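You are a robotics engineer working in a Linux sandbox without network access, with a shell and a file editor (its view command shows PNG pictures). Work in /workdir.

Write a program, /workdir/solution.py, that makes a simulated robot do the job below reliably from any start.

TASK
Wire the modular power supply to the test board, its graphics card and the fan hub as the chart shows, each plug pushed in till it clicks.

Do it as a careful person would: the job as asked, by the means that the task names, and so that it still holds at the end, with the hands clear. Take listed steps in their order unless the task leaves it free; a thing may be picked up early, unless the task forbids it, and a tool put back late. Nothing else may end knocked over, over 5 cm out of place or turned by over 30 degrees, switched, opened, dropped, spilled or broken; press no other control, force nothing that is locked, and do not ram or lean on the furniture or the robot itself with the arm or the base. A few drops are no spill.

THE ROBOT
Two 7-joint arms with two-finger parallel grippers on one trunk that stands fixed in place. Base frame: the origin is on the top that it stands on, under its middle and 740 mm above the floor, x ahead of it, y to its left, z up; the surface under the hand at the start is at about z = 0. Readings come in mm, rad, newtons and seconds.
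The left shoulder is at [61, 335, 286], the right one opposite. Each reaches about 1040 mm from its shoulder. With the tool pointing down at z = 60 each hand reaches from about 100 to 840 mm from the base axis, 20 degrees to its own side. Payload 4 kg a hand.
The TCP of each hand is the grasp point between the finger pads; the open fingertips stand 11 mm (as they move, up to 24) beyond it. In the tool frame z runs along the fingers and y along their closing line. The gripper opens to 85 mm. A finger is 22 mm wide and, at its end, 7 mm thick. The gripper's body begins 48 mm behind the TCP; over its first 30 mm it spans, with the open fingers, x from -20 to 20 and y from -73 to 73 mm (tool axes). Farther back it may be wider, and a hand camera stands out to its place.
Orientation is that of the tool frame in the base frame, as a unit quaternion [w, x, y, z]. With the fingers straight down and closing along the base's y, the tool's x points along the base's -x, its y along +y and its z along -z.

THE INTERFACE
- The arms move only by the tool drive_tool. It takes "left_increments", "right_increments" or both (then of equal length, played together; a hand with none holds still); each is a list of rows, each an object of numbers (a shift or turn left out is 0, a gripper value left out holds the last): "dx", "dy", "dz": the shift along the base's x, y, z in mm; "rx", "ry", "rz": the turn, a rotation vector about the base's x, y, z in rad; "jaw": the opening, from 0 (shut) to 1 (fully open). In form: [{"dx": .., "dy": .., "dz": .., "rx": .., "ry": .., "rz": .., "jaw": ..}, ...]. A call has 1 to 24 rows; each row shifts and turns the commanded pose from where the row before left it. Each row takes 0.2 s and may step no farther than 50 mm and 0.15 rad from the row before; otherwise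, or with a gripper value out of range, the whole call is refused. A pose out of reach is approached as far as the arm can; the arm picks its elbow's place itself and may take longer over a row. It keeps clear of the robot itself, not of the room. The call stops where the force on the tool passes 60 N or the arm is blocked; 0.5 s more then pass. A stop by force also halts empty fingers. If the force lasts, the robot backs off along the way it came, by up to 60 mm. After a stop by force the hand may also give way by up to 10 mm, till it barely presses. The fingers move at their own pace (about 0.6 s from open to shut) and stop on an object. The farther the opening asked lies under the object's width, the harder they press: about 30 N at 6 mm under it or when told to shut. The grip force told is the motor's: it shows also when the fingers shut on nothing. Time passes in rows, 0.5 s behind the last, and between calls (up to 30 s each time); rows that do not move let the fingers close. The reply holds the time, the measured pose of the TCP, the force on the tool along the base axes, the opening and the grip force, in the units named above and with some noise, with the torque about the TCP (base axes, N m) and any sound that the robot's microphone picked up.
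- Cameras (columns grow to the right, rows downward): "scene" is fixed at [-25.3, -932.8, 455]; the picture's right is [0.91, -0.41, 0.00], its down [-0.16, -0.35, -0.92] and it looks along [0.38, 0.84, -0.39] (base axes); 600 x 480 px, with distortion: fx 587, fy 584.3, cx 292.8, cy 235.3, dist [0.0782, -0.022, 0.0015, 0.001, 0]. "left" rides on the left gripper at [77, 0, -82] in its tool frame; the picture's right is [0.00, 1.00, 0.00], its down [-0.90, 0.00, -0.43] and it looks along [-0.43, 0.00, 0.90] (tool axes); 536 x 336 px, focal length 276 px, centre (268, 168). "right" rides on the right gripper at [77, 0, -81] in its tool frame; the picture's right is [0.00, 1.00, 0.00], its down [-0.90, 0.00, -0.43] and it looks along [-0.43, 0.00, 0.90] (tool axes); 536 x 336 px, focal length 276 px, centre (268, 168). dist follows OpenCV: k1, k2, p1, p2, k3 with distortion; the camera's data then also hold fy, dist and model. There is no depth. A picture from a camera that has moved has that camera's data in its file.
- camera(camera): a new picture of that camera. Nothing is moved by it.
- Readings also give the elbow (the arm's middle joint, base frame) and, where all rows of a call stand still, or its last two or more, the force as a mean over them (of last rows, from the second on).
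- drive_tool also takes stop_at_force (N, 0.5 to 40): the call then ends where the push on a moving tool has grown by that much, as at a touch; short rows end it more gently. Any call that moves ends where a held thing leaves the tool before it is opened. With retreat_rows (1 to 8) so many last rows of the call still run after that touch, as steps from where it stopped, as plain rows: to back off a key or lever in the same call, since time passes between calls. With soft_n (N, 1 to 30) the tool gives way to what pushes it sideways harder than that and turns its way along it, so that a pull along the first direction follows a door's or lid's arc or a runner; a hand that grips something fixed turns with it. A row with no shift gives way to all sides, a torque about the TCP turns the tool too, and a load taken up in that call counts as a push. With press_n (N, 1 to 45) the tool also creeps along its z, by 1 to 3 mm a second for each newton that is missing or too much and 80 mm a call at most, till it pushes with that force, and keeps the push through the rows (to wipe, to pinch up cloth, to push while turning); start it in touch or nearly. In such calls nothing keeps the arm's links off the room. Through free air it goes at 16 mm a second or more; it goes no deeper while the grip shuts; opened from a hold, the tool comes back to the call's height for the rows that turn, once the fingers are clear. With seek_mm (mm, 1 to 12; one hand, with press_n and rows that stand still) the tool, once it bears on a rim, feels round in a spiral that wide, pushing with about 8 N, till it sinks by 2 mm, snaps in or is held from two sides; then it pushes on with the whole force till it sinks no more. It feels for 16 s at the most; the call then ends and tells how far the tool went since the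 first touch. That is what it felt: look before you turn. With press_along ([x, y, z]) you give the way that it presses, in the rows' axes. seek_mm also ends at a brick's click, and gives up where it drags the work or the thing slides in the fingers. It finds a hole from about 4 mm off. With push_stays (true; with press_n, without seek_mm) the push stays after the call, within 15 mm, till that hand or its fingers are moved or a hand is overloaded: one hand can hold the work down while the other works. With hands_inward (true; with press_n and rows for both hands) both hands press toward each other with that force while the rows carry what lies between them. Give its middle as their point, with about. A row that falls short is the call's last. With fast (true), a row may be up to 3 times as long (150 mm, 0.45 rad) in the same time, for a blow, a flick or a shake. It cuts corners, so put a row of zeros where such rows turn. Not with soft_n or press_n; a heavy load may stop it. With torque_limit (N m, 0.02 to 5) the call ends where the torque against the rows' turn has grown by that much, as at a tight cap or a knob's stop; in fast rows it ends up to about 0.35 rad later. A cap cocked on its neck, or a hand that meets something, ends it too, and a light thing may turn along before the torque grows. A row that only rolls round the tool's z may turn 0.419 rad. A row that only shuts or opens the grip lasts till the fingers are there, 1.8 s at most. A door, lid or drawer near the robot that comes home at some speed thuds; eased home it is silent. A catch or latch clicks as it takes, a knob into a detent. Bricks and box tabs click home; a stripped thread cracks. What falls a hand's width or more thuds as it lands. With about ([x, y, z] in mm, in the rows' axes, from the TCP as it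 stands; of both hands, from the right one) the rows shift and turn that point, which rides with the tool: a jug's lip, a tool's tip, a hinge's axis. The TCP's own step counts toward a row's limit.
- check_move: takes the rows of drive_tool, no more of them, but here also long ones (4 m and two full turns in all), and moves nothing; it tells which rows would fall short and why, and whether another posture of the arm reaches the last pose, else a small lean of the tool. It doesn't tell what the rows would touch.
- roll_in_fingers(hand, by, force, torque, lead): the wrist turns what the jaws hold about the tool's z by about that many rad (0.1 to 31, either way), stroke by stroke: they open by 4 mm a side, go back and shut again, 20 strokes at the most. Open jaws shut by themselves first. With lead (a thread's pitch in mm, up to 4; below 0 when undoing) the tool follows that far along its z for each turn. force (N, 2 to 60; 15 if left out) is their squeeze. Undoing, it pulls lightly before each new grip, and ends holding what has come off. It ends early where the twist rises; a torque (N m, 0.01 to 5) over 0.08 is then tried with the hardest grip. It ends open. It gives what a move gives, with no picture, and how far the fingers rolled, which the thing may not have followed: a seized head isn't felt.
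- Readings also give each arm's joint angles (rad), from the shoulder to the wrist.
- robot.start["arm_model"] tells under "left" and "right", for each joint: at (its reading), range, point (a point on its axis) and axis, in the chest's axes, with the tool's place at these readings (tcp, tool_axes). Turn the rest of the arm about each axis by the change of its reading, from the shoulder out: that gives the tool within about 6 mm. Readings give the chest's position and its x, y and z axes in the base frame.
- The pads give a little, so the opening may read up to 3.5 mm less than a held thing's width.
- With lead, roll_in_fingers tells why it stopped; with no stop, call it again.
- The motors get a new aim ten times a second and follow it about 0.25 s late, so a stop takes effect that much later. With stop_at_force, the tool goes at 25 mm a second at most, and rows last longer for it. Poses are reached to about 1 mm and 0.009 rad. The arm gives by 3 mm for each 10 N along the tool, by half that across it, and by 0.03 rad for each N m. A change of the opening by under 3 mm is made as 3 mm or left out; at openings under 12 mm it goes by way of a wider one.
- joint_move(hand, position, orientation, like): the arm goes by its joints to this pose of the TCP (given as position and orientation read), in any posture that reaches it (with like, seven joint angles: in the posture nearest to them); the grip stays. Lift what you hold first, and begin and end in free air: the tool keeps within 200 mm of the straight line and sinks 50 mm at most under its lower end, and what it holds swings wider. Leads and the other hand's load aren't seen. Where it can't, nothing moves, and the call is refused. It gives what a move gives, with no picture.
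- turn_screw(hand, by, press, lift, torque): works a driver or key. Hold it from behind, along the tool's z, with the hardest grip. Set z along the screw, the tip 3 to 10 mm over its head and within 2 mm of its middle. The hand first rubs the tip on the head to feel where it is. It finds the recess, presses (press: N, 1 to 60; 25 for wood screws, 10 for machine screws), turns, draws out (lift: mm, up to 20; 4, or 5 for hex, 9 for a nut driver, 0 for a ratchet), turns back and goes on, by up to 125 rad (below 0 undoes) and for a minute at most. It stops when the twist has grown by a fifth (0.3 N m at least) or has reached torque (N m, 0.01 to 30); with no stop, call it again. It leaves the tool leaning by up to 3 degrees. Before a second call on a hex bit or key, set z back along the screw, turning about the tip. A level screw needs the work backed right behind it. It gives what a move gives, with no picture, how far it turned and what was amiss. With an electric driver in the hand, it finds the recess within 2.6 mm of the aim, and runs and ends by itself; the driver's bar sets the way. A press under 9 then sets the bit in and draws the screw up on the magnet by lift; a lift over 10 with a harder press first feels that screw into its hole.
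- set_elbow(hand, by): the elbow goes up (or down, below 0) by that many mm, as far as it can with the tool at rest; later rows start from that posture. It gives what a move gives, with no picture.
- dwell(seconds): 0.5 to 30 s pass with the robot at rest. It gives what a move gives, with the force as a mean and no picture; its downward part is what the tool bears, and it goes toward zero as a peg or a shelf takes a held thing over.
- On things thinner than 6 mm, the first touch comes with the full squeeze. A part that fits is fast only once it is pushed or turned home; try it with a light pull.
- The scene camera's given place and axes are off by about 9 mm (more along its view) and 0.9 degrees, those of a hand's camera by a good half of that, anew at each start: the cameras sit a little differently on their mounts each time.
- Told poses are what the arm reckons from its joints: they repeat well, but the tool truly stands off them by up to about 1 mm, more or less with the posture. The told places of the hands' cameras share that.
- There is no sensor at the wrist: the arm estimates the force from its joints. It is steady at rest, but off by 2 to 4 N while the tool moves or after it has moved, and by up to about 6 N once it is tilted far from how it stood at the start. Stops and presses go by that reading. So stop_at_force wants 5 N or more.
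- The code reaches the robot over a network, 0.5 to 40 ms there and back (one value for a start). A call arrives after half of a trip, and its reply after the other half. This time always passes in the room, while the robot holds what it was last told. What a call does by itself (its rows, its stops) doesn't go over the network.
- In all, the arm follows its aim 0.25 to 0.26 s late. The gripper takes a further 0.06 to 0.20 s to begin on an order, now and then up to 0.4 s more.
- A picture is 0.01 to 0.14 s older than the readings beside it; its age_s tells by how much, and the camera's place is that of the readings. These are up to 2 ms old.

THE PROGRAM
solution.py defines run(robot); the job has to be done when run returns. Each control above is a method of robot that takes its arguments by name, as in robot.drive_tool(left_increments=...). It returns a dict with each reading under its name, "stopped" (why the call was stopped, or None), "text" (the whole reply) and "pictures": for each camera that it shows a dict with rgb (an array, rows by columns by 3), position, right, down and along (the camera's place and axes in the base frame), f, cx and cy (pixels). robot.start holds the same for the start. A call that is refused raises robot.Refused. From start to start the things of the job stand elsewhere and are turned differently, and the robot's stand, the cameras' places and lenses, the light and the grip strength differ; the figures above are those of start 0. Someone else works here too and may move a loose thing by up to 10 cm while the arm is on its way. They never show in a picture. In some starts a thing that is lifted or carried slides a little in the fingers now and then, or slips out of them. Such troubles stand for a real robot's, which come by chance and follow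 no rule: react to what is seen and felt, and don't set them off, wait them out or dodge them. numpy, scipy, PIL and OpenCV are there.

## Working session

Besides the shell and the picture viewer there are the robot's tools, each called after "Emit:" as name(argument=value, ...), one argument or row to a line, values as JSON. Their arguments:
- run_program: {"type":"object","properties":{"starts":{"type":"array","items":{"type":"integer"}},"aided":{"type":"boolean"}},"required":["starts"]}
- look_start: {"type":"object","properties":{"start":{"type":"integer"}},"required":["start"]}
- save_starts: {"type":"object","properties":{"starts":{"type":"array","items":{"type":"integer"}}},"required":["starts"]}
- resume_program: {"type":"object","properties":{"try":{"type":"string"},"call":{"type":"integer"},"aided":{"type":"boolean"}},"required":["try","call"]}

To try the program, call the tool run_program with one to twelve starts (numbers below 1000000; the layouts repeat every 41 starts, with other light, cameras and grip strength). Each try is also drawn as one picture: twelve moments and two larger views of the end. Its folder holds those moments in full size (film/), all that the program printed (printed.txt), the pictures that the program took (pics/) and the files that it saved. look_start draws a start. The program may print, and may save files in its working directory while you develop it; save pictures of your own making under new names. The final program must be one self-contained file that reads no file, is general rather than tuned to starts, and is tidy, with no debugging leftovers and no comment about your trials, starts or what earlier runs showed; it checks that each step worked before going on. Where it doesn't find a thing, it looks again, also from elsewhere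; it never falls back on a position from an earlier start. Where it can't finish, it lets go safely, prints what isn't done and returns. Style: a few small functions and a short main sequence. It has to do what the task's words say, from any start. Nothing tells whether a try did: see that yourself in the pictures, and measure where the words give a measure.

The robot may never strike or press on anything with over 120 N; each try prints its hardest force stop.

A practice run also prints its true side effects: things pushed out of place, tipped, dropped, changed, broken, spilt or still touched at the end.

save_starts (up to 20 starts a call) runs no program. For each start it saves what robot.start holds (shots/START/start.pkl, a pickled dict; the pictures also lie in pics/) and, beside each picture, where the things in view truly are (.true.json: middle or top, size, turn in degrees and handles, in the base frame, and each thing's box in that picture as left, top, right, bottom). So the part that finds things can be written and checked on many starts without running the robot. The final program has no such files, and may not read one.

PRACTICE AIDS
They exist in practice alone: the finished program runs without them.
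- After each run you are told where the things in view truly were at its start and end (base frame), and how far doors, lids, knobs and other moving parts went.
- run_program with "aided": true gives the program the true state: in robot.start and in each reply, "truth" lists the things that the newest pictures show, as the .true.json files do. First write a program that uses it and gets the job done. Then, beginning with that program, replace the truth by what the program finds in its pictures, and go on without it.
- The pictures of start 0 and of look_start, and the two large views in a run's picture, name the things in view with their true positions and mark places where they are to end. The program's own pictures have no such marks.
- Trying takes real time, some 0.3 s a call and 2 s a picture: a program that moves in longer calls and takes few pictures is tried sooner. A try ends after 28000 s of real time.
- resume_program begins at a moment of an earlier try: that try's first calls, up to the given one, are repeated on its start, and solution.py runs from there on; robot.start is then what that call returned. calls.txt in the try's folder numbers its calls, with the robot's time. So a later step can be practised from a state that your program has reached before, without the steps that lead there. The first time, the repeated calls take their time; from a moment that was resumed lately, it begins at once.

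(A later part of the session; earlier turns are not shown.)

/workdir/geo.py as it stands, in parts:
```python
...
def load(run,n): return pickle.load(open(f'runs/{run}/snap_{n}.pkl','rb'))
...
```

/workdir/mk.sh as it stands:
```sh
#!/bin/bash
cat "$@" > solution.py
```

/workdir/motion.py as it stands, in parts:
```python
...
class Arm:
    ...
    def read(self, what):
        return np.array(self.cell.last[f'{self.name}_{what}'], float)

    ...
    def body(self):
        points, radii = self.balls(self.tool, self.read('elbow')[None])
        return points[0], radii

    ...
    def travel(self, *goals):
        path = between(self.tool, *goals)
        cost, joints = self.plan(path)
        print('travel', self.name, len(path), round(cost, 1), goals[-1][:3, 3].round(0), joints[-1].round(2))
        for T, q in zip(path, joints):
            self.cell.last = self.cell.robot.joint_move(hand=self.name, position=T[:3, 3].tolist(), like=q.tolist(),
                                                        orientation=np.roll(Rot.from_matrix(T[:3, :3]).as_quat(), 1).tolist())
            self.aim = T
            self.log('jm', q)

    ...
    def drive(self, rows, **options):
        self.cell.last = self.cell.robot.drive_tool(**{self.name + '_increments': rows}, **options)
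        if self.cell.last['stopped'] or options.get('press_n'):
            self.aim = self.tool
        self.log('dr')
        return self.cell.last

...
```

View /workdir/v/a.png

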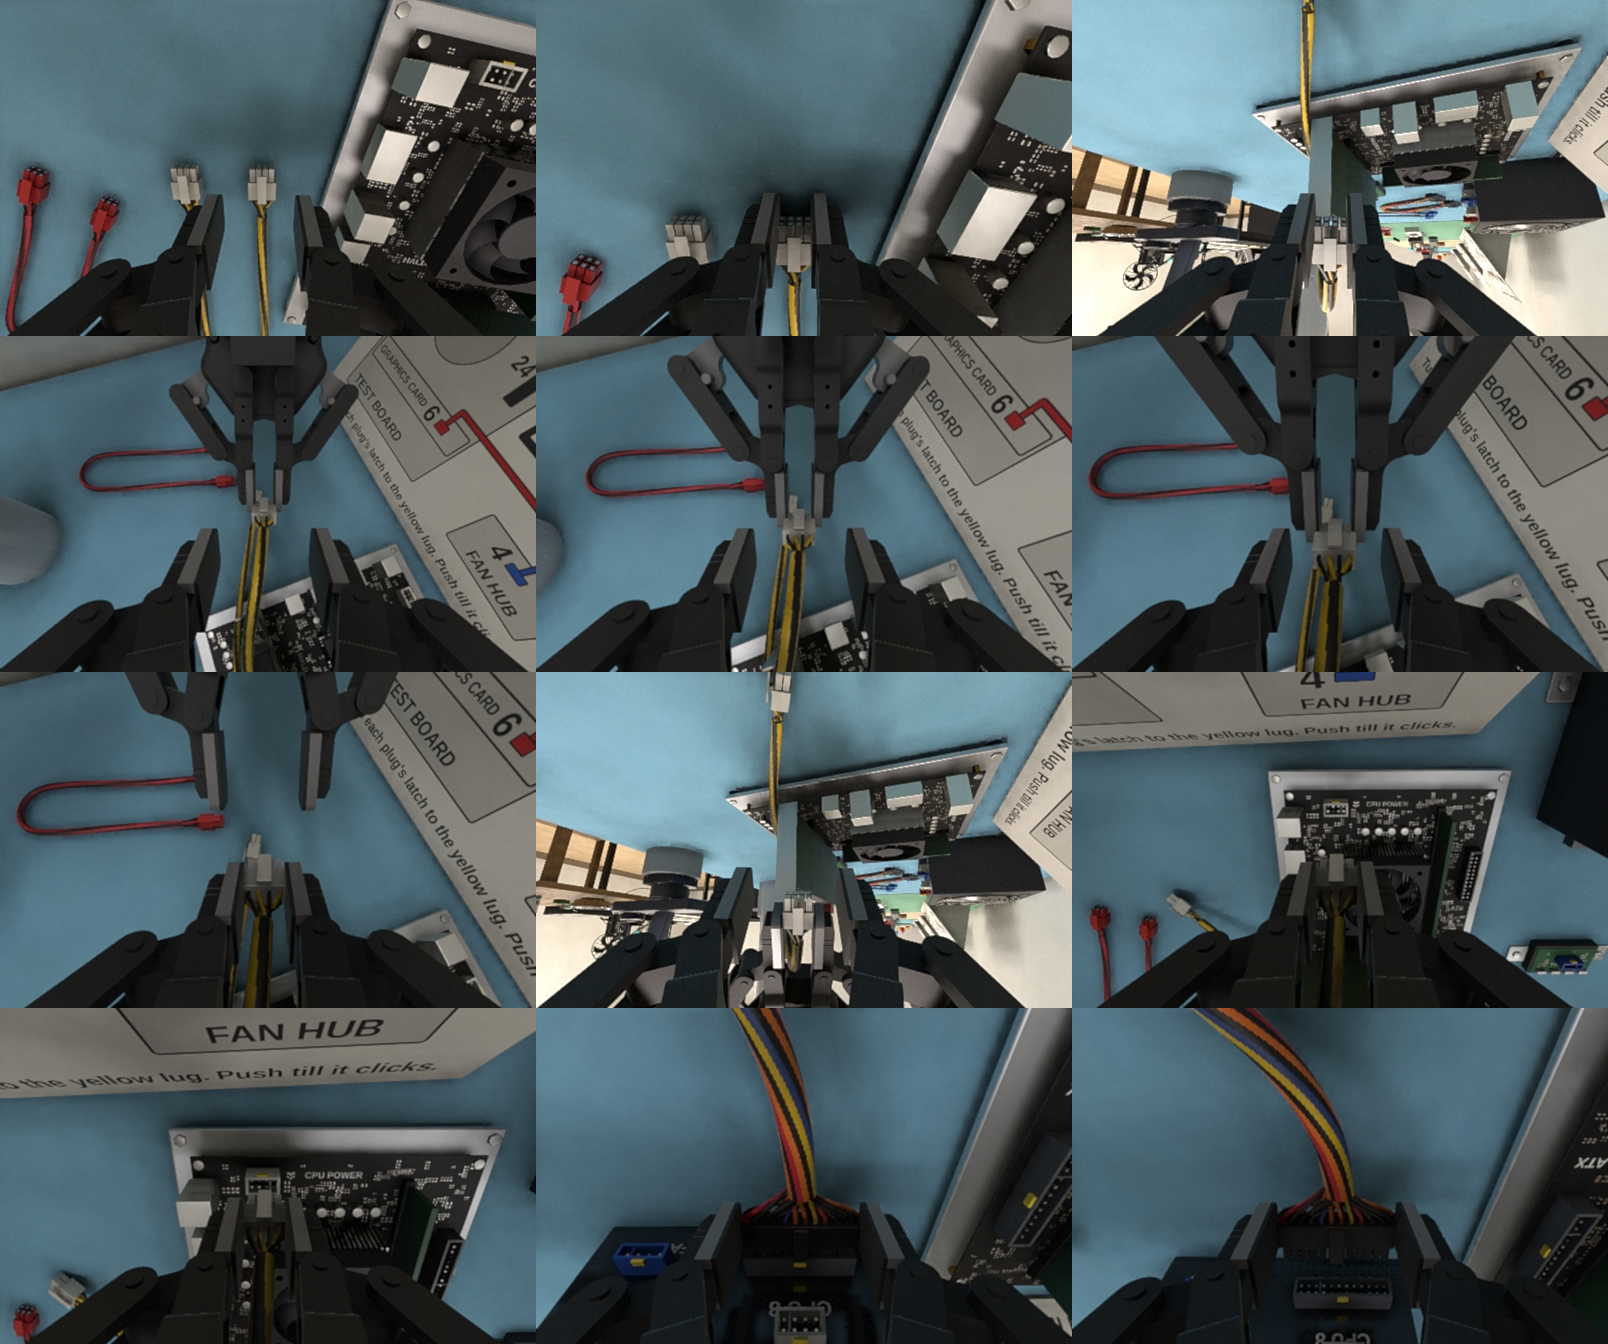

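```bash
cd /workdir && python3 -c "
import pickle,numpy as np
L=pickle.load(open('layout.pkl','rb'))
for s in range(40):
    d=pickle.load(open(f'shots/{s}/start.pkl','rb'))
    print(s,L[s],d['left_position'],d['right_position'],np.round(d['left_joint angles'],1),np.round(d['right_joint angles'],1),d['left_elbow'][1])
print([k for k in d]); print(d['pictures']['left'].keys())
"
```

```text
0 (-42, -57) [535.5, 92.5, 295.0] [437.5, -322.7, 314.8] [ 0.2  0.6 -0.6  1.1  0.3  1.5  2.5] [-0.9  0.7 -1.6  1.6  0.7  1.6  2.4] 295.0
1 (10, -3) [428.9, 165.5, 331.8] [465.6, -280.7, 342.2] [-0.1  0.3 -0.7  1.5  0.2  1.4  2.5] [-0.7  0.6 -1.5  1.4  0.6  1.6  2.4] 346.9
2 (-4, -9) [445.3, 114.0, 323.6] [411.3, -206.3, 377.5] [ 0.1  0.4 -0.6  1.4  0.2  1.4  2.4] [-0.5  0.3 -1.1  1.5  0.2  1.6  2.5] 318.2
3 (-36, 47) [419.1, 189.7, 319.4] [351.0, -136.0, 390.4] [-0.5  0.4 -1.2  1.6  0.4  1.4  2.4] [ 0.2  0.1 -0.4  1.5  0.   1.6  2.5] 414.9
4 (4, 1) [361.7, 103.3, 380.7] [412.7, -202.5, 288.0] [ 0.3  0.2 -0.4  1.4  0.1  1.5  2.4] [-0.5  0.3 -1.1  1.7  0.3  1.3  2.5] 313.1
5 (-40, -41) [457.4, 50.0, 369.4] [457.4, -402.9, 324.2] [ 0.5  0.4 -0.2  1.1  0.1  1.6  2.5] [ 0.7  0.4  1.3  1.6 -0.4  1.5 -2.5] 251.0
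6 (0, 49) [402.9, 221.6, 364.6] [355.1, -124.5, 377.2] [ 0.   0.1 -0.3  1.5  0.   1.5  2.8] [ 0.2  0.1 -0.5  1.5  0.1  1.5  2.5] 333.9
7 (-40, -3) [446.0, 111.9, 285.6] [414.4, -200.0, 385.5] [ 0.2  0.4 -0.4  1.5  0.2  1.3  2.5] [-0.3  0.2 -0.9  1.4  0.2  1.6  2.6] 300.7
8 (16, 1) [365.3, 91.8, 345.7] [344.0, -153.2, 394.5] [ 0.4  0.2 -0.4  1.5  0.1  1.4  2.4] [ 0.3  0.1 -0.3  1.5  0.   1.6  2.6] 305.0
9 (-94, -63) [450.9, 89.6, 297.1] [358.1, -288.9, 335.8] [ 0.2  0.4 -0.5  1.4  0.2  1.4  2.4] [ 2.  -0.6  1.2  1.8  0.5  1.6  2.3] 301.0
10 (0, -1) [438.0, 138.4, 292.5] [479.3, -255.0, 314.9] [ 0.1  0.3 -0.5  1.5  0.2  1.3  2.5] [-0.6  0.6 -1.3  1.5  0.6  1.5  2.4] 320.9
11 (12, -1) [339.5, 159.7, 386.8] [424.3, -176.9, 343.5] [ 0.3  0.  -0.2  1.6  0.   1.5  2.6] [-0.3  0.3 -0.9  1.5  0.3  1.5  2.5] 330.0
12 (-38, -61) [455.2, -64.2, 364.4] [410.6, -523.8, 367.7] [ 0.6  0.7 -0.4  0.8  0.2  1.7  2.2] [ 0.   0.2  0.7  1.4 -0.1  1.5 -2.5] 183.2
13 (6, -1) [431.9, 157.8, 331.3] [467.9, -276.7, 310.2] [-0.3  0.4 -1.1  1.5  0.4  1.5  2.4] [-0.7  0.6 -1.3  1.5  0.6  1.5  2.5] 383.2
14 (6, 1) [416.9, 193.2, 378.1] [487.1, -241.4, 323.9] [-0.5  0.4 -1.2  1.4  0.3  1.6  2.4] [-0.5  0.5 -1.1  1.4  0.5  1.5  2.5] 401.0
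15 (8, 3) [445.6, 111.4, 324.1] [478.1, -258.3, 309.9] [ 0.2  0.4 -0.4  1.4  0.1  1.4  2.5] [-0.6  0.6 -1.3  1.5  0.6  1.5  2.4] 304.1
16 (12, 13) [364.8, 92.7, 370.6] [393.6, -238.4, 367.4] [ 0.3  0.2 -0.5  1.4  0.1  1.5  2.4] [-0.8  0.3 -1.4  1.6  0.3  1.5  2.5] 312.0
17 (8, -3) [434.4, 149.7, 336.3] [344.8, -151.5, 389.0] [-0.1  0.3 -0.7  1.5  0.2  1.4  2.5] [ 0.3  0.1 -0.3  1.5  0.   1.5  2.6] 345.0
18 (14, 3) [427.6, 169.5, 319.4] [426.6, -171.3, 311.7] [-0.2  0.3 -0.8  1.5  0.2  1.4  2.5] [-0.2  0.3 -0.8  1.6  0.2  1.4  2.5] 362.0
19 (8, -59) [456.3, 55.4, 365.7] [394.8, -236.3, 393.5] [ 0.4  0.4 -0.3  1.1  0.1  1.6  2.4] [-0.8  0.4 -1.5  1.5  0.4  1.6  2.4] 261.9
20 (8, 7) [436.7, 142.1, 349.0] [425.9, -173.5, 373.0] [ 0.1  0.3 -0.6  1.4  0.2  1.5  2.5] [-0.2  0.3 -0.8  1.4  0.2  1.5  2.5] 328.0
21 (-190, -155) [543.1, -19.9, 291.3] [489.6, -508.0, 290.1] [ 0.6  0.7  0.1  0.8 -0.   1.6  2.5] [ 0.1  0.4  0.8  1.4 -0.3  1.4 -2.5] 164.0
22 (6, 3) [428.4, 167.2, 295.2] [403.7, -220.5, 383.5] [-0.3  0.4 -1.1  1.6  0.4  1.3  2.3] [-0.7  0.3 -1.4  1.5  0.3  1.6  2.5] 391.1
23 (6, -3) [433.8, 151.9, 299.2] [428.2, -166.8, 368.5] [ 0.   0.3 -0.6  1.6  0.2  1.3  2.5] [-0.1  0.3 -0.7  1.4  0.2  1.5  2.6] 332.1
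24 (4, 1) [364.7, 92.9, 348.6] [426.3, -173.6, 324.3] [ 0.4  0.2 -0.3  1.5  0.1  1.4  2.4] [-0.2  0.3 -0.8  1.5  0.2  1.4  2.5] 304.0
25 (-136, -97) [456.3, -55.8, 386.2] [394.4, -475.4, 325.1] [ 0.8  0.6  0.2  0.7 -0.1  1.8  2.4] [ 0.2  0.2  0.8  1.7 -0.1  1.4 -2.6] 151.8
26 (2, 101) [409.1, 358.1, 363.6] [371.4, -57.8, 321.7] [ 2.  -0.7  1.2  1.6  0.7  1.8  2.4] [ 0.6  0.3 -0.2  1.5  0.1  1.4  2.4] 571.0
27 (10, 3) [359.7, 111.1, 393.7] [392.3, -240.9, 383.5] [ 0.3  0.2 -0.4  1.4  0.1  1.6  2.5] [-0.8  0.4 -1.6  1.5  0.4  1.6  2.4] 316.1
28 (8, 3) [446.0, 113.0, 317.3] [414.7, -198.3, 372.8] [ 0.   0.4 -0.7  1.4  0.3  1.4  2.4] [-0.5  0.4 -1.3  1.5  0.4  1.6  2.4] 333.1
29 (10, 3) [443.9, 119.3, 306.8] [422.6, -181.4, 372.5] [ 0.   0.4 -0.7  1.5  0.3  1.4  2.4] [-0.2  0.3 -0.8  1.4  0.2  1.5  2.5] 333.9
30 (14, -1) [357.7, 117.7, 368.2] [395.1, -235.0, 373.5] [ 0.3  0.1 -0.3  1.5  0.1  1.5  2.5] [-0.8  0.3 -1.4  1.5  0.3  1.5  2.5] 317.0
31 (-56, 51) [458.5, 291.9, 356.6] [367.2, -82.8, 326.3] [-0.7  0.4 -1.1  1.4  0.4  1.5  2.7] [ 0.5  0.2 -0.3  1.6  0.1  1.4  2.4] 435.0
32 (2, -3) [362.2, 104.2, 358.3] [488.2, -237.7, 317.4] [ 0.3  0.2 -0.4  1.5  0.1  1.5  2.4] [-0.5  0.5 -1.2  1.4  0.5  1.5  2.5] 313.1
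33 (16, -49) [369.0, 73.6, 345.9] [354.3, -293.4, 392.9] [ 0.4  0.2 -0.4  1.5  0.1  1.4  2.4] [ 1.9 -0.5  1.1  1.7  0.5  1.7  2.4] 297.1
34 (6, 57) [471.0, 271.1, 290.6] [436.9, -142.3, 324.2] [-0.4  0.4 -0.8  1.6  0.3  1.3  2.7] [-0.   0.4 -0.7  1.5  0.2  1.4  2.5] 401.0
35 (16, 3) [437.1, 144.4, 344.6] [470.9, -271.6, 335.9] [-0.   0.3 -0.7  1.4  0.2  1.5  2.5] [-0.7  0.6 -1.4  1.4  0.6  1.6  2.4] 343.0
36 (-44, 55) [382.1, 255.9, 342.4] [369.2, -73.2, 337.0] [-0.5  0.1 -0.7  1.7  0.1  1.4  2.8] [ 0.5  0.2 -0.2  1.5  0.1  1.4  2.4] 352.1
37 (-92, 9) [444.8, 116.3, 296.3] [405.9, -216.7, 365.7] [ 0.   0.4 -0.8  1.5  0.3  1.4  2.4] [-0.6  0.3 -1.3  1.5  0.3  1.5  2.5] 336.9
38 (-46, -53) [541.1, 44.4, 313.1] [459.0, -291.8, 318.7] [ 0.4  0.7 -0.4  1.   0.2  1.6  2.5] [-0.8  0.6 -1.4  1.5  0.6  1.5  2.5] 244.8
39 (16, 1) [416.2, 195.8, 306.4] [347.6, -143.3, 382.8] [-0.2  0.3 -0.7  1.6  0.2  1.3  2.6] [ 0.2  0.1 -0.4  1.5  0.   1.5  2.5] 358.0
['stopped', 'text', 't', 'left_position', 'left_orientation', 'left_contact_force', 'left_ft_torque', 'left_width', 'left_gripper_force', 'left_joint angles', 'left_elbow', 'right_position', 'right_orientation', 'right_contact_force', 'right_ft_torque', 'right_width', 'right_gripper_force', 'right_joint angles', 'right_elbow', 'chest position', 'chest axes', 'pictures', 'arm_model']
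dict_keys(['position', 'right', 'down', 'along', 'f', 'cx', 'cy', 'age_s', 'rgb'])
```

```bash
mkdir -p /workdir/old && cd /workdir && cp motion.py dbg.py exp*.py survey*.py old/ && rm exp*.py survey*.py && cat > p1_head.py <<'EOF'
"""Wires the modular power supply to the test board, its graphics card and the fan hub.

Lengths are in mm. A plug's frame has x along its nose, z towards its latch and its origin on the front of its body.
A socket's frame is that of the plug seated in it.
"""
import itertools
from types import SimpleNamespace as Record

import cv2
import numpy as np
from numpy.linalg import inv, norm
from scipy.optimize import least_squares
from scipy.spatial.transform import Rotation as Rot

random = np.random.default_rng(0)


class Trouble(Exception):
    """A step did not work out."""


# ---------------------------------------------------------------- geometry

def turn(axes, *degrees):
    return Rot.from_euler(axes, degrees if len(axes) > 1 else degrees[0], degrees=True).as_matrix()


def pose(place=(0, 0, 0), axes=np.eye(3)):
    place, axes = np.asarray(place, float), np.asarray(axes)
    T = np.zeros(np.broadcast_shapes(place.shape[:-1], axes.shape[:-2]) + (4, 4))
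    T[..., :3, :3], T[..., :3, 3], T[..., 3, 3] = axes, place, 1
    return T


def apply(T, points):
    """Points (n, 3) carried by one pose or by a stack of poses."""
    points = np.asarray(points, float)
    return points @ np.swapaxes(T[..., :3, :3], -1, -2) + (T[..., :3, 3] if points.ndim == 1 else T[..., None, :3, 3])


def unit(v):
    return v / (norm(v, axis=-1, keepdims=True) + 1e-9)


def raised(T, by):
    return pose([0, 0, by]) @ T


def change(A, B):
    """Shift and rotation vector from pose A to pose B."""
    return B[:3, 3] - A[:3, 3], Rot.from_matrix(B[:3, :3] @ A[:3, :3].T).as_rotvec()


def between(*poses):
    """Poses in short steps from the first pose (left out) through the others."""
    path = []
    for A, B in zip(poses, poses[1:]):
        move, spin = change(A, B)
        n = int(max(1, np.ceil(norm(move) / 130), np.ceil(norm(spin) / 0.6)))
        path += [pose(A[:3, 3] + move * k / n, Rot.from_rotvec(spin * k / n).as_matrix() @ A[:3, :3]) for k in range(1, n + 1)]
    return path


def box_gap(points, low, high):
    """Signed distance from points to a box."""
    out = np.maximum(low - points, points - high)
    return norm(np.maximum(out, 0), axis=-1) + np.minimum(out.max(-1), 0)

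EOF
cat > p2_arm.py <<'EOF'

# ---------------------------------------------------------------- arms

LIMITS = np.array([[-3.05, 3.05], [-2.19, 2.19], [-3.05, 3.05], [0.04, 2.53], [-3.05, 3.05], [-2.04, 2.04], [-3.05, 3.05]])
UPPER, FORE, HAND = 421.0, 314.5, 309.5
HAND_BALLS = np.array([[0, 0, -70, 25], [0, 48, -66, 20], [0, -48, -66, 20], [0, 32, -34, 17], [0, -32, -34, 17], [0, 0, -110, 40],
                       [0, 0, -160, 46], [0, 0, -230, 46], [0, 0, -310, 55], [83, 0, -94, 20], [55, 25, -160, 22], [55, -25, -160, 22]], float)
RADII = np.r_[55, 55, 60, 70, 50, 45, HAND_BALLS[:, 3]]
BLOCKED = 100


def tip(width):
    """How far the fingertips stand beyond the TCP at an opening."""
    return 11 + 0.93 * (np.sqrt(57.15 ** 2 - (width / 2 - 4.8) ** 2) - 43)


class Arm:
    def __init__(self, cell, name):
        self.cell, self.name = cell, name
        self.side = 1 if name == 'left' else -1
        self.shoulder = np.array([60., 330 * self.side, 286])
        self.signs = np.array([-self.side, 1, self.side, 1, self.side, 1, self.side])
        self.aim = self.tool
        self.mount = np.eye(4)

    def read(self, what):
        return np.array(self.cell.last[f'{self.name}_{what}'], float)

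    @property
    def tool(self):
        return pose(self.read('position'), Rot.from_quat(np.roll(self.read('orientation'), -1)).as_matrix())

    @property
    def joints(self):
        return self.read('joint angles')

    @property
    def other(self):
        return self.cell.right if self.side > 0 else self.cell.left

    def forward(self, q):
        """Tool poses and the middles of the balls that stand for the arm, at joint angles (n, 7)."""
        q = np.atleast_2d(q) * self.signs
        upper = Rot.from_euler('ZYZ', q[:, :3]).as_matrix()
        fore = upper @ Rot.from_euler('Y', q[:, 3:4]).as_matrix()
        hand = fore @ Rot.from_euler('ZYZ', q[:, 4:]).as_matrix() * [-1, -1, 1]
        elbow = self.shoulder + UPPER * upper[:, :, 2]
        T = pose(elbow + FORE * fore[:, :, 2] + HAND * hand[:, :, 2], hand)
        links = [self.shoulder + k * UPPER * upper[:, :, 2] for k in (0.3, 0.55, 0.8, 1)] + [elbow + k * FORE * fore[:, :, 2] for k in (0.3, 0.65)]
        return T, np.concatenate([np.stack(links, 1), apply(T, HAND_BALLS[:, :3])], 1)

    def postures(self, T):
        """Joint angles that put the tool at T, for many places of the elbow; stretched out where T is too far."""
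        wrist = apply(T, [0, 0, -HAND])
        way, span = unit(wrist - self.shoulder), np.clip(norm(wrist - self.shoulder), 150, UPPER + FORE - 0.01)
        near = (UPPER ** 2 - FORE ** 2 + span ** 2) / (2 * span)
        up, swing = unit([0, 0, 1.] - way * way[2]), np.radians(np.arange(-80, 81, 8))[:, None]
        elbow = near * way + np.sqrt(max(UPPER ** 2 - near ** 2, 1)) * (np.cos(swing) * up + np.sin(swing) * np.cross(way, up))
        upper, fore = unit(elbow), unit(span * way - elbow)
        hinge = unit(np.cross(upper, fore))
        first = Rot.from_matrix(np.stack([np.cross(hinge, upper), hinge, upper], -1)).as_euler('ZYZ')
        last = Rot.from_matrix(np.stack([np.cross(hinge, fore), hinge, fore], 1) @ T[:3, :3] * [-1, -1, 1]).as_euler('ZYZ')
        bend = np.arccos(np.clip((upper * fore).sum(1), -1, 1))
        both = lambda e: (e, e * [1, -1, 1] + [np.pi, 0, np.pi])
        q = np.vstack([np.c_[a, bend, b] for a in both(first) for b in both(last)]) * self.signs
        return (q + np.pi) % (2 * np.pi) - np.pi

    def cost(self, q, others=None):
        """How badly postures near the joints' limits, the things around and the other arm (at joint angles `others`)."""
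        balls = self.forward(q)[1]
        room = np.minimum(q - LIMITS[:, 0], LIMITS[:, 1] - q)
        cost = (4 * np.clip(1 - room / 0.3, 0, 2) ** 2 + BLOCKED * (room < 0.06)).sum(1) + BLOCKED * (q[:, 3] < 0.3) + (707 - balls[:, 3, 2]) / 400
        gaps = self.cell.clearance(balls)
        gaps[:, 5:] = np.minimum(gaps[:, 5:], box_gap(balls[:, 5:], self.shoulder - [20, 20, 286], self.shoulder + 20) - 35)
        there = self.other.forward(self.other.joints if others is None else others)[1][0]
        gaps = np.minimum(gaps, (norm(balls[:, :, None] - there, axis=-1) - RADII).min(2)) - RADII
        return cost + (6 * np.clip(1 - gaps / np.where(RADII > 44, 60, 20), 0, 2) ** 2 + BLOCKED * (gaps < 0)).sum(1)

    def plan(self, path, start=None, others=None):
        """The cheapest chain of postures along tool poses, running on from the joint angles `start` if given."""
        last, total, trail = (self.joints if start is None else start)[None], np.zeros(1), []
        for T in path:
            q = self.postures(T)
            jump = np.abs(q[:, None] - last[None])
            free = start is None and not trail
            through = total + (0.03 * (jump ** 2).sum(2) if free else 0.3 * (jump ** 2).sum(2) + BLOCKED * (jump.max(2) > 1.3))
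            trail.append((q, through.argmin(1)))
            total, last = through.min(1) + self.cost(q, others), q
        k, chain = total.argmin(), []
        for q, back in reversed(trail):
            chain.insert(0, q[k])
            k = back[k]
        return total.min(), chain

    def move_joints(self, T, q):
        self.cell.call('joint_move', hand=self.name, position=T[:3, 3].tolist(), like=q.tolist(),
                       orientation=np.roll(Rot.from_matrix(T[:3, :3]).as_quat(), 1).tolist())
        self.aim = T

    def follow(self, *goals):
        """Moves the tool along straight lines through the goals."""
        path = between(self.tool, *goals)
        cost, chain = self.plan(path, self.joints)
        if cost >= BLOCKED:
            raise Trouble(f'no free way for the {self.name} arm')
        for T, q in zip(path, chain):
            self.move_joints(T, q)

    def reach(self, goal, q=None):
        """Brings the empty hand to a goal by any free way."""
        if q is None:
            cost, (q,) = self.plan([goal])
            if cost >= BLOCKED:
                raise Trouble(f'the {self.name} arm cannot get there')
        start, share = self.joints, np.linspace(0, 1, 11)[1:, None]
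        vias = (start + q) / 2 + random.normal(size=(160, 7)) * np.linspace(0, 0.7, 160)[:, None]
        ways = np.concatenate([start + (vias - start)[:, None] * share, vias[:, None] + (q - vias)[:, None] * share[:-1]], 1)
        low = np.clip(1 - self.forward(ways.reshape(-1, 7))[0][:, 2, 3] / 220, 0, 1)
        costs = (self.cost(ways.reshape(-1, 7)) + 6 * low ** 2).reshape(len(vias), -1).mean(1) + norm(vias - start, axis=1) + norm(q - vias, axis=1)
        via = vias[costs.argmin()]
        legs = [(start, via), (via, q)] if norm(via - (start + q) / 2) > 0.25 else [(start, q)]
        steps = [a + (b - a) * k for a, b in legs for k in np.linspace(0, 1, int(np.abs(b - a).max() / 0.8) + 2)[1:]]
        for step in steps[:-1]:
            self.move_joints(self.forward(step)[0][0], step)
        self.move_joints(goal, q)

    def drive(self, rows, **options):
        reply = self.cell.call('drive_tool', **{self.name + '_increments': rows}, **options)
        if reply['stopped'] or options.get('press_n'):
            self.aim = self.tool
        return reply

    def shift(self, goal, step=25., **options):
        """A short straight move from the commanded pose."""
        move, spin = change(self.aim, goal)
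        n = int(np.clip(np.ceil(max(norm(move) / step, norm(spin) / 0.1)), 1, 24))
        self.aim = goal
        return self.drive([dict(zip(('dx', 'dy', 'dz', 'rx', 'ry', 'rz'), (np.r_[move, spin] / n).tolist()))] * n, **options)

    def jaws(self, width):
        self.drive([{'jaw': float(np.clip(width / 85, 0, 1))}])
        return float(self.read('width'))

EOF
cat > dbg.py <<'EOF'

import pickle, time, traceback
class Logger:
    """development wrapper: logs each call, saves pictures with readings and truth"""
    def __init__(self, robot):
        self.r, self.start, self.Refused, self.last, self.n, self.k = robot, robot.start, robot.Refused, robot.start, 0, 0
        self.truth = robot.start.get('truth')
    def __getattr__(self, name):
        def f(**kw):
            self.k += 1
            try:
                r = getattr(self.r, name)(**kw)
            except self.r.Refused as e:
                print('    REFUSED', name, str(e)[:300]); raise
            if name == 'camera':
                pickle.dump(dict(cam=kw['camera'], pic=r['pictures'][kw['camera']], reading={k: v for k, v in self.last.items() if k not in ('pictures', 'arm_model')}, truth=r.get('truth')), open(f'snap_{self.n:03d}.pkl', 'wb'))
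                self.truth = r.get('truth')
                print(f'    #{self.k} snap {self.n} {kw["camera"]}'); self.n += 1
                return r
            self.last = r
            h = kw.get('hand') or ('left' if 'left_increments' in kw else 'right')
            opts = {k: (np.round(v, 2).tolist() if k == 'press_along' else v) for k, v in kw.items() if k not in ('hand', 'position', 'orientation', 'like') and not k.endswith('increments')}
            extra = {k: v for k, v in r.items() if not k.startswith(('left', 'right', 'chest', 'stopped', 'hardest')) and k not in ('t', 'text', 'pictures', 'truth')}
            if name == 'joint_move':
                print(f'    #{self.k} jm', h[0], r['t'], r[h + '_position'], 'e', round(float(norm(np.subtract(r[h + '_position'], kw['position']))), 1), 'q', np.round(r[h + '_joint angles'], 1).tolist(), 'dq', round(float(np.abs(np.subtract(r[h + '_joint angles'], kw['like'])).max()), 2), 'F', r[h + '_contact_force'], 'w', r[h + '_width'], (r['stopped'] or '')[:200], extra or '')
            else:
                print(f'    #{self.k} dr', h[0], r['t'], r[h + '_position'], 'F', r[h + '_contact_force'], 'T', r[h + '_ft_torque'], 'w', r[h + '_width'], r[h + '_gripper_force'], opts or '', (r['stopped'] or '')[:110], extra or '')
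            return r
        return f

_run = run
def run(robot):
    global LOG
    LOG = Logger(robot)
    try:
        _run(LOG)
    except Exception:
        traceback.print_exc(); print(traceback.format_exc())
EOF
cat > e_survey.py <<'EOF'

class Cell:
    def __init__(self, robot):
        self.robot, self.last = robot, robot.start
        self.left, self.right = Arm(self, 'left'), Arm(self, 'right')
    def call(self, what, **arguments):
        self.last = getattr(self.robot, what)(**arguments)
        return self.last
    def clearance(self, points):
        x, y, z = np.moveaxis(points, -1, 0)
        mast = np.stack([40 - 0.35 * (np.clip(z, 100, 700) - 100), 0 * y, np.minimum(z, 700)], -1)
        return np.minimum.reduce([z - 120, 620 - x, 440 - y + 0.5 * np.clip(500 - z, 0, None), np.maximum(z - 270, 340 + 0.55 * z - x), norm(points - mast, axis=-1) - 45])

def run(robot):
    c = Cell(robot); L, R = c.left, c.right
    print(L.forward(L.joints)[0][0].round(2), L.tool.round(2))
    def down(x, y, z, yaw, tilt=0): return pose([x, y, z], turn('ZY', yaw, 180 + tilt))
    for a, views in ((R, [(290, -250, 330, 0), (320, -250, 320, -70), (350, -250, 320, -150)]), (L, [(290, 170, 330, 0), (320, 170, 320, 70), (350, 170, 320, 150)])):
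        for v in views:
            try:
                a.reach(down(*v)); robot.camera(camera=a.name)
            except Trouble as e: print(e, v)
        for w in (50, 20):
            a.jaws(w); robot.camera(camera=a.name)
EOF
./mk.sh p1_head.py p2_arm.py e_survey.py dbg.py && python3 - <<'EOF'
import pickle,numpy as np,time
exec(open('/workdir/solution.py').read())
class Fake:
    class Refused(Exception): pass
d=pickle.load(open('/workdir/shots/12/start.pkl','rb'))
f=Fake(); f.start=d
c=Cell(f)
for a in (c.left,c.right):
    print(a.forward(a.joints)[0][0].round(2), a.tool.round(2))
def down(x, y, z, yaw, tilt=0): return pose([x, y, z], turn('ZY', yaw, 180 + tilt))
for a,y in ((c.left,170),(c.right,-250)):
  for yaw in range(-180,181,30):
    t=time.time();r=a.plan([down(300,y,330,yaw)]);print(a.name,yaw,round(r[0],1),r[1][0].round(1),round(time.time()-t,4))
EOF
```

```text
[[ -1.    -0.    -0.   459.19]
 [ -0.     1.     0.   -65.95]
 [  0.     0.    -1.   361.6 ]
 [  0.     0.     0.     1.  ]] [[ -1.    0.    0.  455.2]
 [  0.    1.    0.  -64.2]
 [  0.    0.   -1.  364.4]
 [  0.    0.    0.    1. ]]
[[  -1.      0.     -0.    403.06]
 [   0.      1.     -0.   -522.58]
 [   0.     -0.     -1.    369.73]
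 [   0.      0.      0.      1.  ]] [[  -1.     0.    -0.   410.6]
 [   0.     1.    -0.  -523.8]
 [  -0.    -0.    -1.   367.7]
 [   0.     0.     0.     1. ]]
left -180 0.3 [-0.6 -0.1 -1.1  1.8 -0.1  1.4 -0.5] 0.0044
left -150 0.4 [-0.6 -0.1 -1.1  1.8 -0.1  1.4 -1. ] 0.0024
left -120 0.5 [-0.6 -0.1 -1.1  1.8 -0.1  1.4 -1.5] 0.0023
left -90 0.7 [-0.6 -0.1 -1.1  1.8 -0.1  1.4 -2. ] 0.0023
left -60 0.8 [-0.6 -0.1 -1.1  1.8 -0.1  1.4 -2.6] 0.0027
left -30 0.9 [-1.2 -0.4 -1.2  1.8  2.7 -1.5  0.5] 0.0022
left 0 0.1 [-0.6 -0.1 -1.1  1.8 -0.1  1.4  2.7] 0.0023
left 30 0.1 [-0.6 -0.1 -1.1  1.8 -0.1  1.4  2.2] 0.0022
left 60 0.1 [-0.6 -0.1 -1.1  1.8 -0.1  1.4  1.6] 0.0022
left 90 0.2 [-0.6 -0.1 -1.1  1.8 -0.1  1.4  1.1] 0.0022
left 120 0.2 [-0.6 -0.1 -1.1  1.8 -0.1  1.4  0.6] 0.0022
left 150 0.3 [-0.6 -0.1 -1.1  1.8 -0.1  1.4  0.1] 0.0023
left 180 0.3 [-0.6 -0.1 -1.1  1.8 -0.1  1.4 -0.5] 0.0024
right -180 0.2 [ 0.3 -0.1  0.   1.9  0.   1.4 -0.3] 0.0024
right -150 0.3 [ 1.  -0.2  0.5  1.9  0.1  1.4  0.1] 0.0023
right -120 0.3 [ 1.  -0.2  0.5  1.9  0.1  1.4  0.6] 0.0023
right -90 0.4 [ 1.  -0.2  0.5  1.9  0.1  1.4  1.1] 0.0022
right -60 0.6 [ 1.  -0.2  0.5  1.9  0.1  1.4  1.6] 0.0022
right -30 0.7 [ 1.  -0.2  0.5  1.9  0.1  1.4  2.2] 0.0022
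right 0 0.3 [-1.4 -0.5 -1.   1.9 -0.4  1.5 -2.7] 0.0022
right 30 0.1 [-0.7 -0.2 -0.8  1.9 -0.2  1.4 -2.7] 0.0022
right 60 0.0 [ 0.3 -0.1 -0.   1.9 -0.   1.4 -2.4] 0.0022
right 90 0.0 [ 0.3 -0.1 -0.   1.9 -0.   1.4 -1.9] 0.0022
right 120 0.1 [ 0.3 -0.1 -0.   1.9  0.   1.4 -1.4] 0.0022
right 150 0.1 [ 0.3 -0.1 -0.   1.9  0.   1.4 -0.8] 0.0022
right 180 0.2 [ 0.3 -0.1  0.   1.9  0.   1.4 -0.3] 0.0022
```

Emit:
run_program(
  starts=[0,3,5,9,12,14,17,20,21,25,26,38],
  aided=true,
)

```text
start 0: the program ran to its end; ended at 29 s after 25 calls; force stops 0; side effects: none; picture: runs/012_start0/film.png
truly, at the start (base frame, mm): twenty-four-pin power lead middle [413.0, -442.0, 11.0]; black twenty-four-pin plug middle [463.0, -350.0, 7.0], turned -53.0 degrees; black twenty-four-pin plug middle [513.0, -420.0, 8.0], turned -52.0 degrees; eight-pin power lead middle [257.0, 162.0, 4.0]; white eight-pin plug middle [369.0, 196.0, 7.0], turned -86.0 degrees; six-pin power lead middle [278.0, 279.0, 4.0]; red six-pin plug middle [377.0, 329.0, 7.0], turned -77.0 degrees; red six-pin plug middle [388.0, 280.0, 7.0], turned -77.0 degrees; four-pin power lead middle [347.0, -484.0, 3.0]; blue four-pin plug middle [432.0, -442.0, 7.0], turned -80.0 degrees; blue four-pin plug middle [442.0, -495.0, 7.0], turned -80.0 degrees; wiring chart middle [555.0, 152.0, 133.0], turned -88.0 degrees
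truly, at the end (base frame, mm): twenty-four-pin power lead middle [413.0, -442.0, 11.0]; black twenty-four-pin plug middle [463.0, -350.0, 7.0], turned -53.0 degrees; black twenty-four-pin plug middle [513.0, -420.0, 8.0], turned -52.0 degrees; eight-pin power lead middle [257.0, 162.0, 4.0]; white eight-pin plug middle [369.0, 196.0, 7.0], turned -86.0 degrees; white eight-pin plug middle [373.0, 144.0, 7.0], turned -86.0 degrees; six-pin power lead middle [278.0, 279.0, 4.0]; red six-pin plug middle [377.0, 329.0, 7.0], turned -77.0 degrees; red six-pin plug middle [388.0, 280.0, 7.0], turned -77.0 degrees; four-pin power lead middle [347.0, -484.0, 3.0]; blue four-pin plug middle [432.0, -442.0, 7.0], turned -80.0 degrees; blue four-pin plug middle [442.0, -495.0, 7.0], turned -80.0 degrees; wiring chart middle [555.0, 152.0, 133.0], turned -88.0 degrees
[[ -1.     0.     0.   540.95]
 [  0.     1.    -0.    90.51]
 [ -0.    -0.    -1.   291.37]
 [  0.     0.     0.     1.  ]] [[ -1.    0.    0.  535.5]
 [  0.    1.    0.   92.5]
 [  0.    0.   -1.  295. ]
 [  0.    0.    0.    1. ]]
    #1 jm r 2.2 [289.8, -249.8, 329.9] e 0.3 q [-1.5, 0.3, -2.1, 1.9, 0.3, 1.4, 2.4] dq 0.15 F [-0.6, -0.3, -0.5] w 85.3  
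    #2 snap 0 right
    #3 jm r 4.3 [311.4, -254.6, 328.2] e 0.4 q [-1.6, 0.2, -2.1, 1.9, 0.2, 1.4, 2.0] dq 0.17 F [-0.1, 0.0, 0.4] w 85.3  
    #4 jm r 6.2 [319.9, -250.1, 320.1] e 0.2 q [-1.8, 0.1, -2.1, 1.9, 0.1, 1.3, 1.6] dq 0.2 F [0.3, 0.5, -1.1] w 85.3  
    #5 snap 1 right
    #6 jm r 8.3 [342.2, -257.8, 311.5] e 0.3 q [-1.6, -0.1, -1.7, 1.8, -0.1, 1.3, 1.2] dq 0.24 F [-0.7, 0.5, -0.5] w 85.3  
    #7 jm r 11.0 [349.9, -249.4, 319.8] e 0.6 q [-1.5, -0.1, -1.6, 1.8, -0.2, 1.3, 0.5] dq 0.26 F [-1.1, -0.8, -1.5] w 85.3  
    #8 snap 2 right
    #9 dr r 12.1 [349.8, -249.9, 319.9] F [-0.8, -1.4, -1.5] T [0.27, -0.09, -0.02] w 50.4 0.1   
    #10 snap 3 right
    #11 dr r 13.3 [349.8, -249.9, 319.8] F [-0.9, -1.4, -1.6] T [0.26, -0.09, -0.02] w 20.4 0.1   
    #12 snap 4 right
    #13 jm l 15.2 [361.7, 19.9, 407.7] e 0.3 q [0.1, 0.2, -0.7, 1.4, -0.0, 1.4, 2.5] dq 0.02 F [0.7, 0.6, 0.9] w 85.3  
    #14 jm l 17.1 [290.2, 170.2, 330.1] e 0.3 q [-0.3, -0.1, -0.9, 1.8, -0.1, 1.4, 2.6] dq 0.06 F [0.3, 0.0, 1.4] w 85.3  
    #15 snap 5 left
    #16 jm l 19.7 [310.1, 170.2, 327.1] e 0.5 q [-0.6, -0.0, -1.1, 1.8, -0.0, 1.3, 2.0] dq 0.11 F [-0.8, 0.1, 0.7] w 85.3  
    #17 jm l 22.0 [319.5, 169.8, 320.3] e 0.6 q [-1.3, -0.2, -1.5, 1.8, -0.2, 1.4, 1.7] dq 0.21 F [-0.8, 0.1, 1.5] w 85.3  
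    #18 snap 6 left
    #19 jm l 24.6 [342.3, 174.2, 321.7] e 0.7 q [-1.5, -0.2, -1.7, 1.7, -0.2, 1.4, 1.1] dq 0.12 F [0.0, -0.6, 0.3] w 85.3  
    #20 jm l 27.3 [350.1, 169.8, 319.4] e 0.6 q [-1.6, -0.3, -1.7, 1.7, -0.3, 1.4, 0.4] dq 0.12 F [-0.5, -0.7, 1.6] w 85.3  
    #21 snap 7 left
    #22 dr l 28.5 [350.1, 169.8, 319.3] F [-0.4, -0.8, 1.7] T [0.09, 0.0, -0.18] w 50.4 0.1   
    #23 snap 8 left
    #24 dr l 29.4 [350.1, 169.8, 319.3] F [-0.4, -0.7, 1.7] T [0.08, -0.01, -0.17] w 20.4 0.1   
    #25 snap 9 left

start 3: the program ran to its end; ended at 37 s after 28 calls; force stops 0; side effects: none; picture: runs/012_start3/film.png
truly, at the start (base frame, mm): twenty-four-pin power lead middle [353.0, -325.0, 6.0]; black twenty-four-pin plug middle [426.0, -252.0, 7.0], turned -70.0 degrees; black twenty-four-pin plug middle [456.0, -333.0, 7.0], turned -70.0 degrees; eight-pin power lead middle [250.0, 298.0, 4.0]; white eight-pin plug middle [363.0, 329.0, 7.0], turned -88.0 degrees; white eight-pin plug middle [365.0, 277.0, 7.0], turned -88.0 degrees; six-pin power lead middle [210.0, 410.0, 4.0]; red six-pin plug middle [312.0, 450.0, 7.0], turned -82.0 degrees; red six-pin plug middle [319.0, 400.0, 7.0], turned -82.0 degrees; four-pin power lead middle [190.0, -412.0, 3.0]; blue four-pin plug middle [265.0, -353.0, 7.0], turned -68.0 degrees; blue four-pin plug middle [285.0, -403.0, 7.0], turned -68.0 degrees; wiring chart middle [572.0, 221.0, 133.0], turned -88.0 degrees
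truly, at the end (base frame, mm): twenty-four-pin power lead middle [353.0, -325.0, 6.0]; black twenty-four-pin plug middle [426.0, -252.0, 7.0], turned -70.0 degrees; black twenty-four-pin plug middle [456.0, -333.0, 7.0], turned -70.0 degrees; eight-pin power lead middle [250.0, 298.0, 4.0]; white eight-pin plug middle [363.0, 329.0, 7.0], turned -88.0 degrees; white eight-pin plug middle [365.0, 277.0, 7.0], turned -88.0 degrees; six-pin power lead middle [210.0, 410.0, 4.0]; red six-pin plug middle [312.0, 450.0, 7.0], turned -82.0 degrees; red six-pin plug middle [319.0, 400.0, 7.0], turned -82.0 degrees; four-pin power lead middle [190.0, -412.0, 3.0]; blue four-pin plug middle [265.0, -353.0, 7.0], turned -68.0 degrees; blue four-pin plug middle [285.0, -403.0, 7.0], turned -68.0 degrees; wiring chart middle [572.0, 221.0, 133.0], turned -88.0 degrees
    1.    -0.   187.84]
 [ -0.    -0.    -1.   314.81]
 [  0.     0.     0.     1.  ]] [[ -1.   -0.    0.  419.1]
 [ -0.    1.   -0.  189.7]
 [ -0.   -0.   -1.  319.4]
 [  0.    0.    0.    1. ]]
    #1 jm r 1.9 [325.6, -193.1, 365.7] e 0.8 q [0.6, -0.0, 0.0, 1.7, 0.1, 1.5, 2.6] dq 0.02 F [-0.2, -0.7, -0.6] w 85.1  
    #2 jm r 3.7 [290.4, -250.1, 329.6] e 0.6 q [0.9, -0.2, 0.4, 1.9, 0.1, 1.4, 2.7] dq 0.03 F [0.0, -0.1, 0.6] w 85.1  
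    #3 snap 0 right
    #4 jm r 6.0 [302.6, -251.0, 326.9] e 0.1 q [0.6, -0.1, 0.2, 1.9, 0.0, 1.4, 2.1] dq 0.01 F [0.8, -0.8, 0.5] w 85.1  
    #5 jm r 8.3 [320.4, -250.1, 319.5] e 0.6 q [0.4, -0.1, 0.1, 1.9, 0.0, 1.3, 1.6] dq 0.09 F [-0.1, -0.6, 0.3] w 85.1  
    #6 snap 1 right
    #7 jm r 11.1 [335.1, -250.5, 320.3] e 0.2 q [0.3, -0.0, 0.1, 1.9, 0.0, 1.3, 0.9] dq 0.01 F [0.0, 0.2, -0.4] w 85.1  
    #8 jm r 13.7 [349.4, -250.1, 319.7] e 0.7 q [0.3, -0.0, 0.0, 1.8, -0.0, 1.3, 0.3] dq 0.05 F [-0.1, -1.1, 0.1] w 85.1  
    #9 snap 2 right
    #10 dr r 14.7 [349.4, -250.1, 319.7] F [-0.2, -1.0, 0.3] T [0.05, 0.07, -0.13] w 50.2 0.1   
    #11 snap 3 right
    #12 dr r 15.8 [349.4, -250.1, 319.7] F [-0.1, -1.1, 0.1] T [0.05, 0.08, -0.12] w 20.1 0.1   
    #13 snap 4 right
    #14 jm l 17.9 [420.2, 245.0, 355.1] e 0.6 q [-0.4, -0.1, -1.1, 2.0, 0.7, 1.1, 2.4] dq 0.06 F [2.2, 0.0, -2.9] w 85.1  
    #15 jm l 20.0 [363.2, 295.9, 405.2] e 0.4 q [-0.3, -0.6, -0.9, 2.4, 0.9, 0.7, 2.5] dq 0.06 F [0.6, -0.9, -2.8] w 85.1  
    #16 jm l 22.2 [345.9, 274.3, 346.1] e 0.3 q [-0.4, -0.3, -0.9, 2.1, 0.4, 1.0, 2.6] dq 0.04 F [1.4, -0.2, -1.1] w 85.1  
    #17 jm l 24.3 [289.9, 170.0, 330.4] e 0.4 q [-0.3, -0.1, -0.8, 1.8, -0.1, 1.4, 2.6] dq 0.08 F [1.2, 0.4, -3.3] w 85.1  
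    #18 snap 5 left
    #19 jm l 27.0 [309.6, 169.4, 327.2] e 0.4 q [-0.5, -0.0, -1.0, 1.8, 0.0, 1.3, 2.0] dq 0.22 F [3.2, -0.1, -2.6] w 85.1  
    #20 jm l 29.7 [319.7, 170.3, 320.5] e 0.7 q [-1.3, -0.2, -1.5, 1.8, -0.2, 1.4, 1.7] dq 0.21 F [1.9, 0.9, -0.4] w 85.1  
    #21 snap 6 left
    #22 jm l 32.3 [342.0, 174.3, 320.9] e 0.5 q [-1.5, -0.2, -1.7, 1.7, -0.2, 1.4, 1.1] dq 0.11 F [0.6, 0.1, -1.6] w 85.1  
    #23 jm l 35.0 [350.0, 170.1, 320.1] e 0.1 q [-1.6, -0.3, -1.7, 1.7, -0.3, 1.4, 0.4] dq 0.13 F [3.2, -2.5, -1.9] w 85.1  
    #24 snap 7 left
    #25 dr l 36.2 [349.9, 170.1, 320.0] F [3.2, -2.6, -1.9] T [0.2, 0.53, 0.15] w 50.5 0.0   
    #26 snap 8 left
    #27 dr l 37.4 [349.9, 170.1, 320.0] F [3.2, -2.5, -1.9] T [0.17, 0.55, 0.15] w 20.5 0.2   
    #28 snap 9 left

start 5: the program ran to its end; ended at 43 s after 29 calls; force stops 0; side effects: none; picture: runs/012_start5/film.png
truly, at the start (base frame, mm): twenty-four-pin power lead middle [216.0, -209.0, 13.0]; black twenty-four-pin plug middle [319.0, -207.0, 9.0], turned -115.0 degrees; black twenty-four-pin plug middle [282.0, -292.0, 7.0], turned -116.0 degrees; eight-pin power lead middle [216.0, 224.0, 4.0]; white eight-pin plug middle [333.0, 231.0, 7.0], turned -99.0 degrees; white eight-pin plug middle [325.0, 180.0, 7.0], turned -99.0 degrees; six-pin power lead middle [200.0, 317.0, 4.0]; red six-pin plug middle [310.0, 319.0, 7.0], turned -102.0 degrees; red six-pin plug middle [299.0, 270.0, 7.0], turned -102.0 degrees; four-pin power lead middle [413.0, -376.0, 3.0]; blue four-pin plug middle [507.0, -392.0, 7.0], turned -116.0 degrees; blue four-pin plug middle [483.0, -440.0, 7.0], turned -116.0 degrees; wiring chart middle [548.0, 147.0, 133.0], turned -90.0 degrees
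truly, at the end (base frame, mm): twenty-four-pin power lead middle [216.0, -209.0, 13.0]; black twenty-four-pin plug middle [319.0, -207.0, 9.0], turned -115.0 degrees; black twenty-four-pin plug middle [282.0, -292.0, 7.0], turned -116.0 degrees; eight-pin power lead middle [216.0, 224.0, 4.0]; white eight-pin plug middle [333.0, 231.0, 7.0], turned -99.0 degrees; white eight-pin plug middle [325.0, 180.0, 7.0], turned -99.0 degrees; six-pin power lead middle [200.0, 317.0, 4.0]; red six-pin plug middle [310.0, 319.0, 7.0], turned -102.0 degrees; red six-pin plug middle [299.0, 270.0, 7.0], turned -102.0 degrees; four-pin power lead middle [413.0, -376.0, 3.0]; blue four-pin plug middle [507.0, -392.0, 7.0], turned -116.0 degrees; blue four-pin plug middle [483.0, -440.0, 7.0], turned -116.0 degrees; wiring chart middle [548.0, 147.0, 133.0], turned -90.0 degrees
-0.    1.   -0.   50. ]
 [ -0.   -0.   -1.  369.4]
 [  0.    0.    0.    1. ]]
    #1 jm r 2.5 [375.4, -316.9, 323.9] e 0.4 q [1.3, 0.4, 1.8, 1.8, -0.4, 1.5, -2.6] dq 0.09 F [1.2, 0.1, 0.5] w 85.1  
    #2 jm r 4.5 [289.4, -249.8, 330.2] e 0.7 q [1.8, 0.6, 2.3, 1.9, -0.4, 1.6, -2.6] dq 0.11 F [0.6, -0.5, -0.1] w 85.1  
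    #3 snap 0 right
    #4 jm r 7.8 [264.6, -274.9, 316.8] e 0.6 q [1.8, 0.5, 2.2, 2.0, -0.3, 1.6, -1.7] dq 0.12 F [0.9, 0.7, -0.1] w 85.1  
    #5 jm r 10.8 [266.6, -281.5, 305.7] e 0.7 q [1.8, 0.3, 2.0, 2.0, -0.2, 1.5, -1.0] dq 0.15 F [1.1, 1.8, 0.1] w 85.1  
    #6 jm r 13.9 [277.4, -281.9, 300.6] e 0.5 q [1.9, 0.2, 1.9, 1.9, -0.1, 1.5, -0.1] dq 0.28 F [0.1, 2.0, 0.4] w 85.1  
    #7 jm r 16.3 [296.8, -270.9, 303.7] e 0.5 q [1.7, -0.2, 1.3, 1.9, 0.2, 1.4, 0.4] dq 0.11 F [0.0, 0.9, -1.2] w 85.1  
    #8 jm r 19.3 [320.1, -250.5, 319.8] e 0.5 q [1.7, -0.3, 1.1, 1.9, 0.3, 1.4, 1.3] dq 0.08 F [0.0, 0.3, 0.5] w 85.1  
    #9 snap 1 right
    #10 jm r 21.8 [330.8, -254.4, 315.8] e 0.5 q [1.6, -0.2, 1.2, 1.9, 0.2, 1.3, 0.7] dq 0.11 F [0.1, 0.1, -1.3] w 85.1  
    #11 jm r 24.2 [349.6, -249.5, 319.7] e 0.7 q [1.6, -0.1, 1.3, 1.9, 0.1, 1.3, 0.1] dq 0.16 F [-0.1, 0.6, -0.4] w 85.1  
    #12 snap 2 right
    #13 dr r 25.4 [349.7, -249.8, 319.7] F [-1.2, 1.3, -0.1] T [-0.09, -0.14, -0.01] w 50.3 0.1   
    #14 snap 3 right
    #15 dr r 26.6 [349.7, -249.8, 319.7] F [-1.2, 1.3, -0.1] T [-0.09, -0.15, 0.0] w 20.4 0.1   
    #16 snap 4 right
    #17 jm l 28.5 [381.9, 121.5, 378.2] e 0.4 q [0.1, 0.2, -0.5, 1.5, 0.0, 1.5, 2.6] dq 0.01 F [-0.5, -0.1, -0.2] w 85.1  
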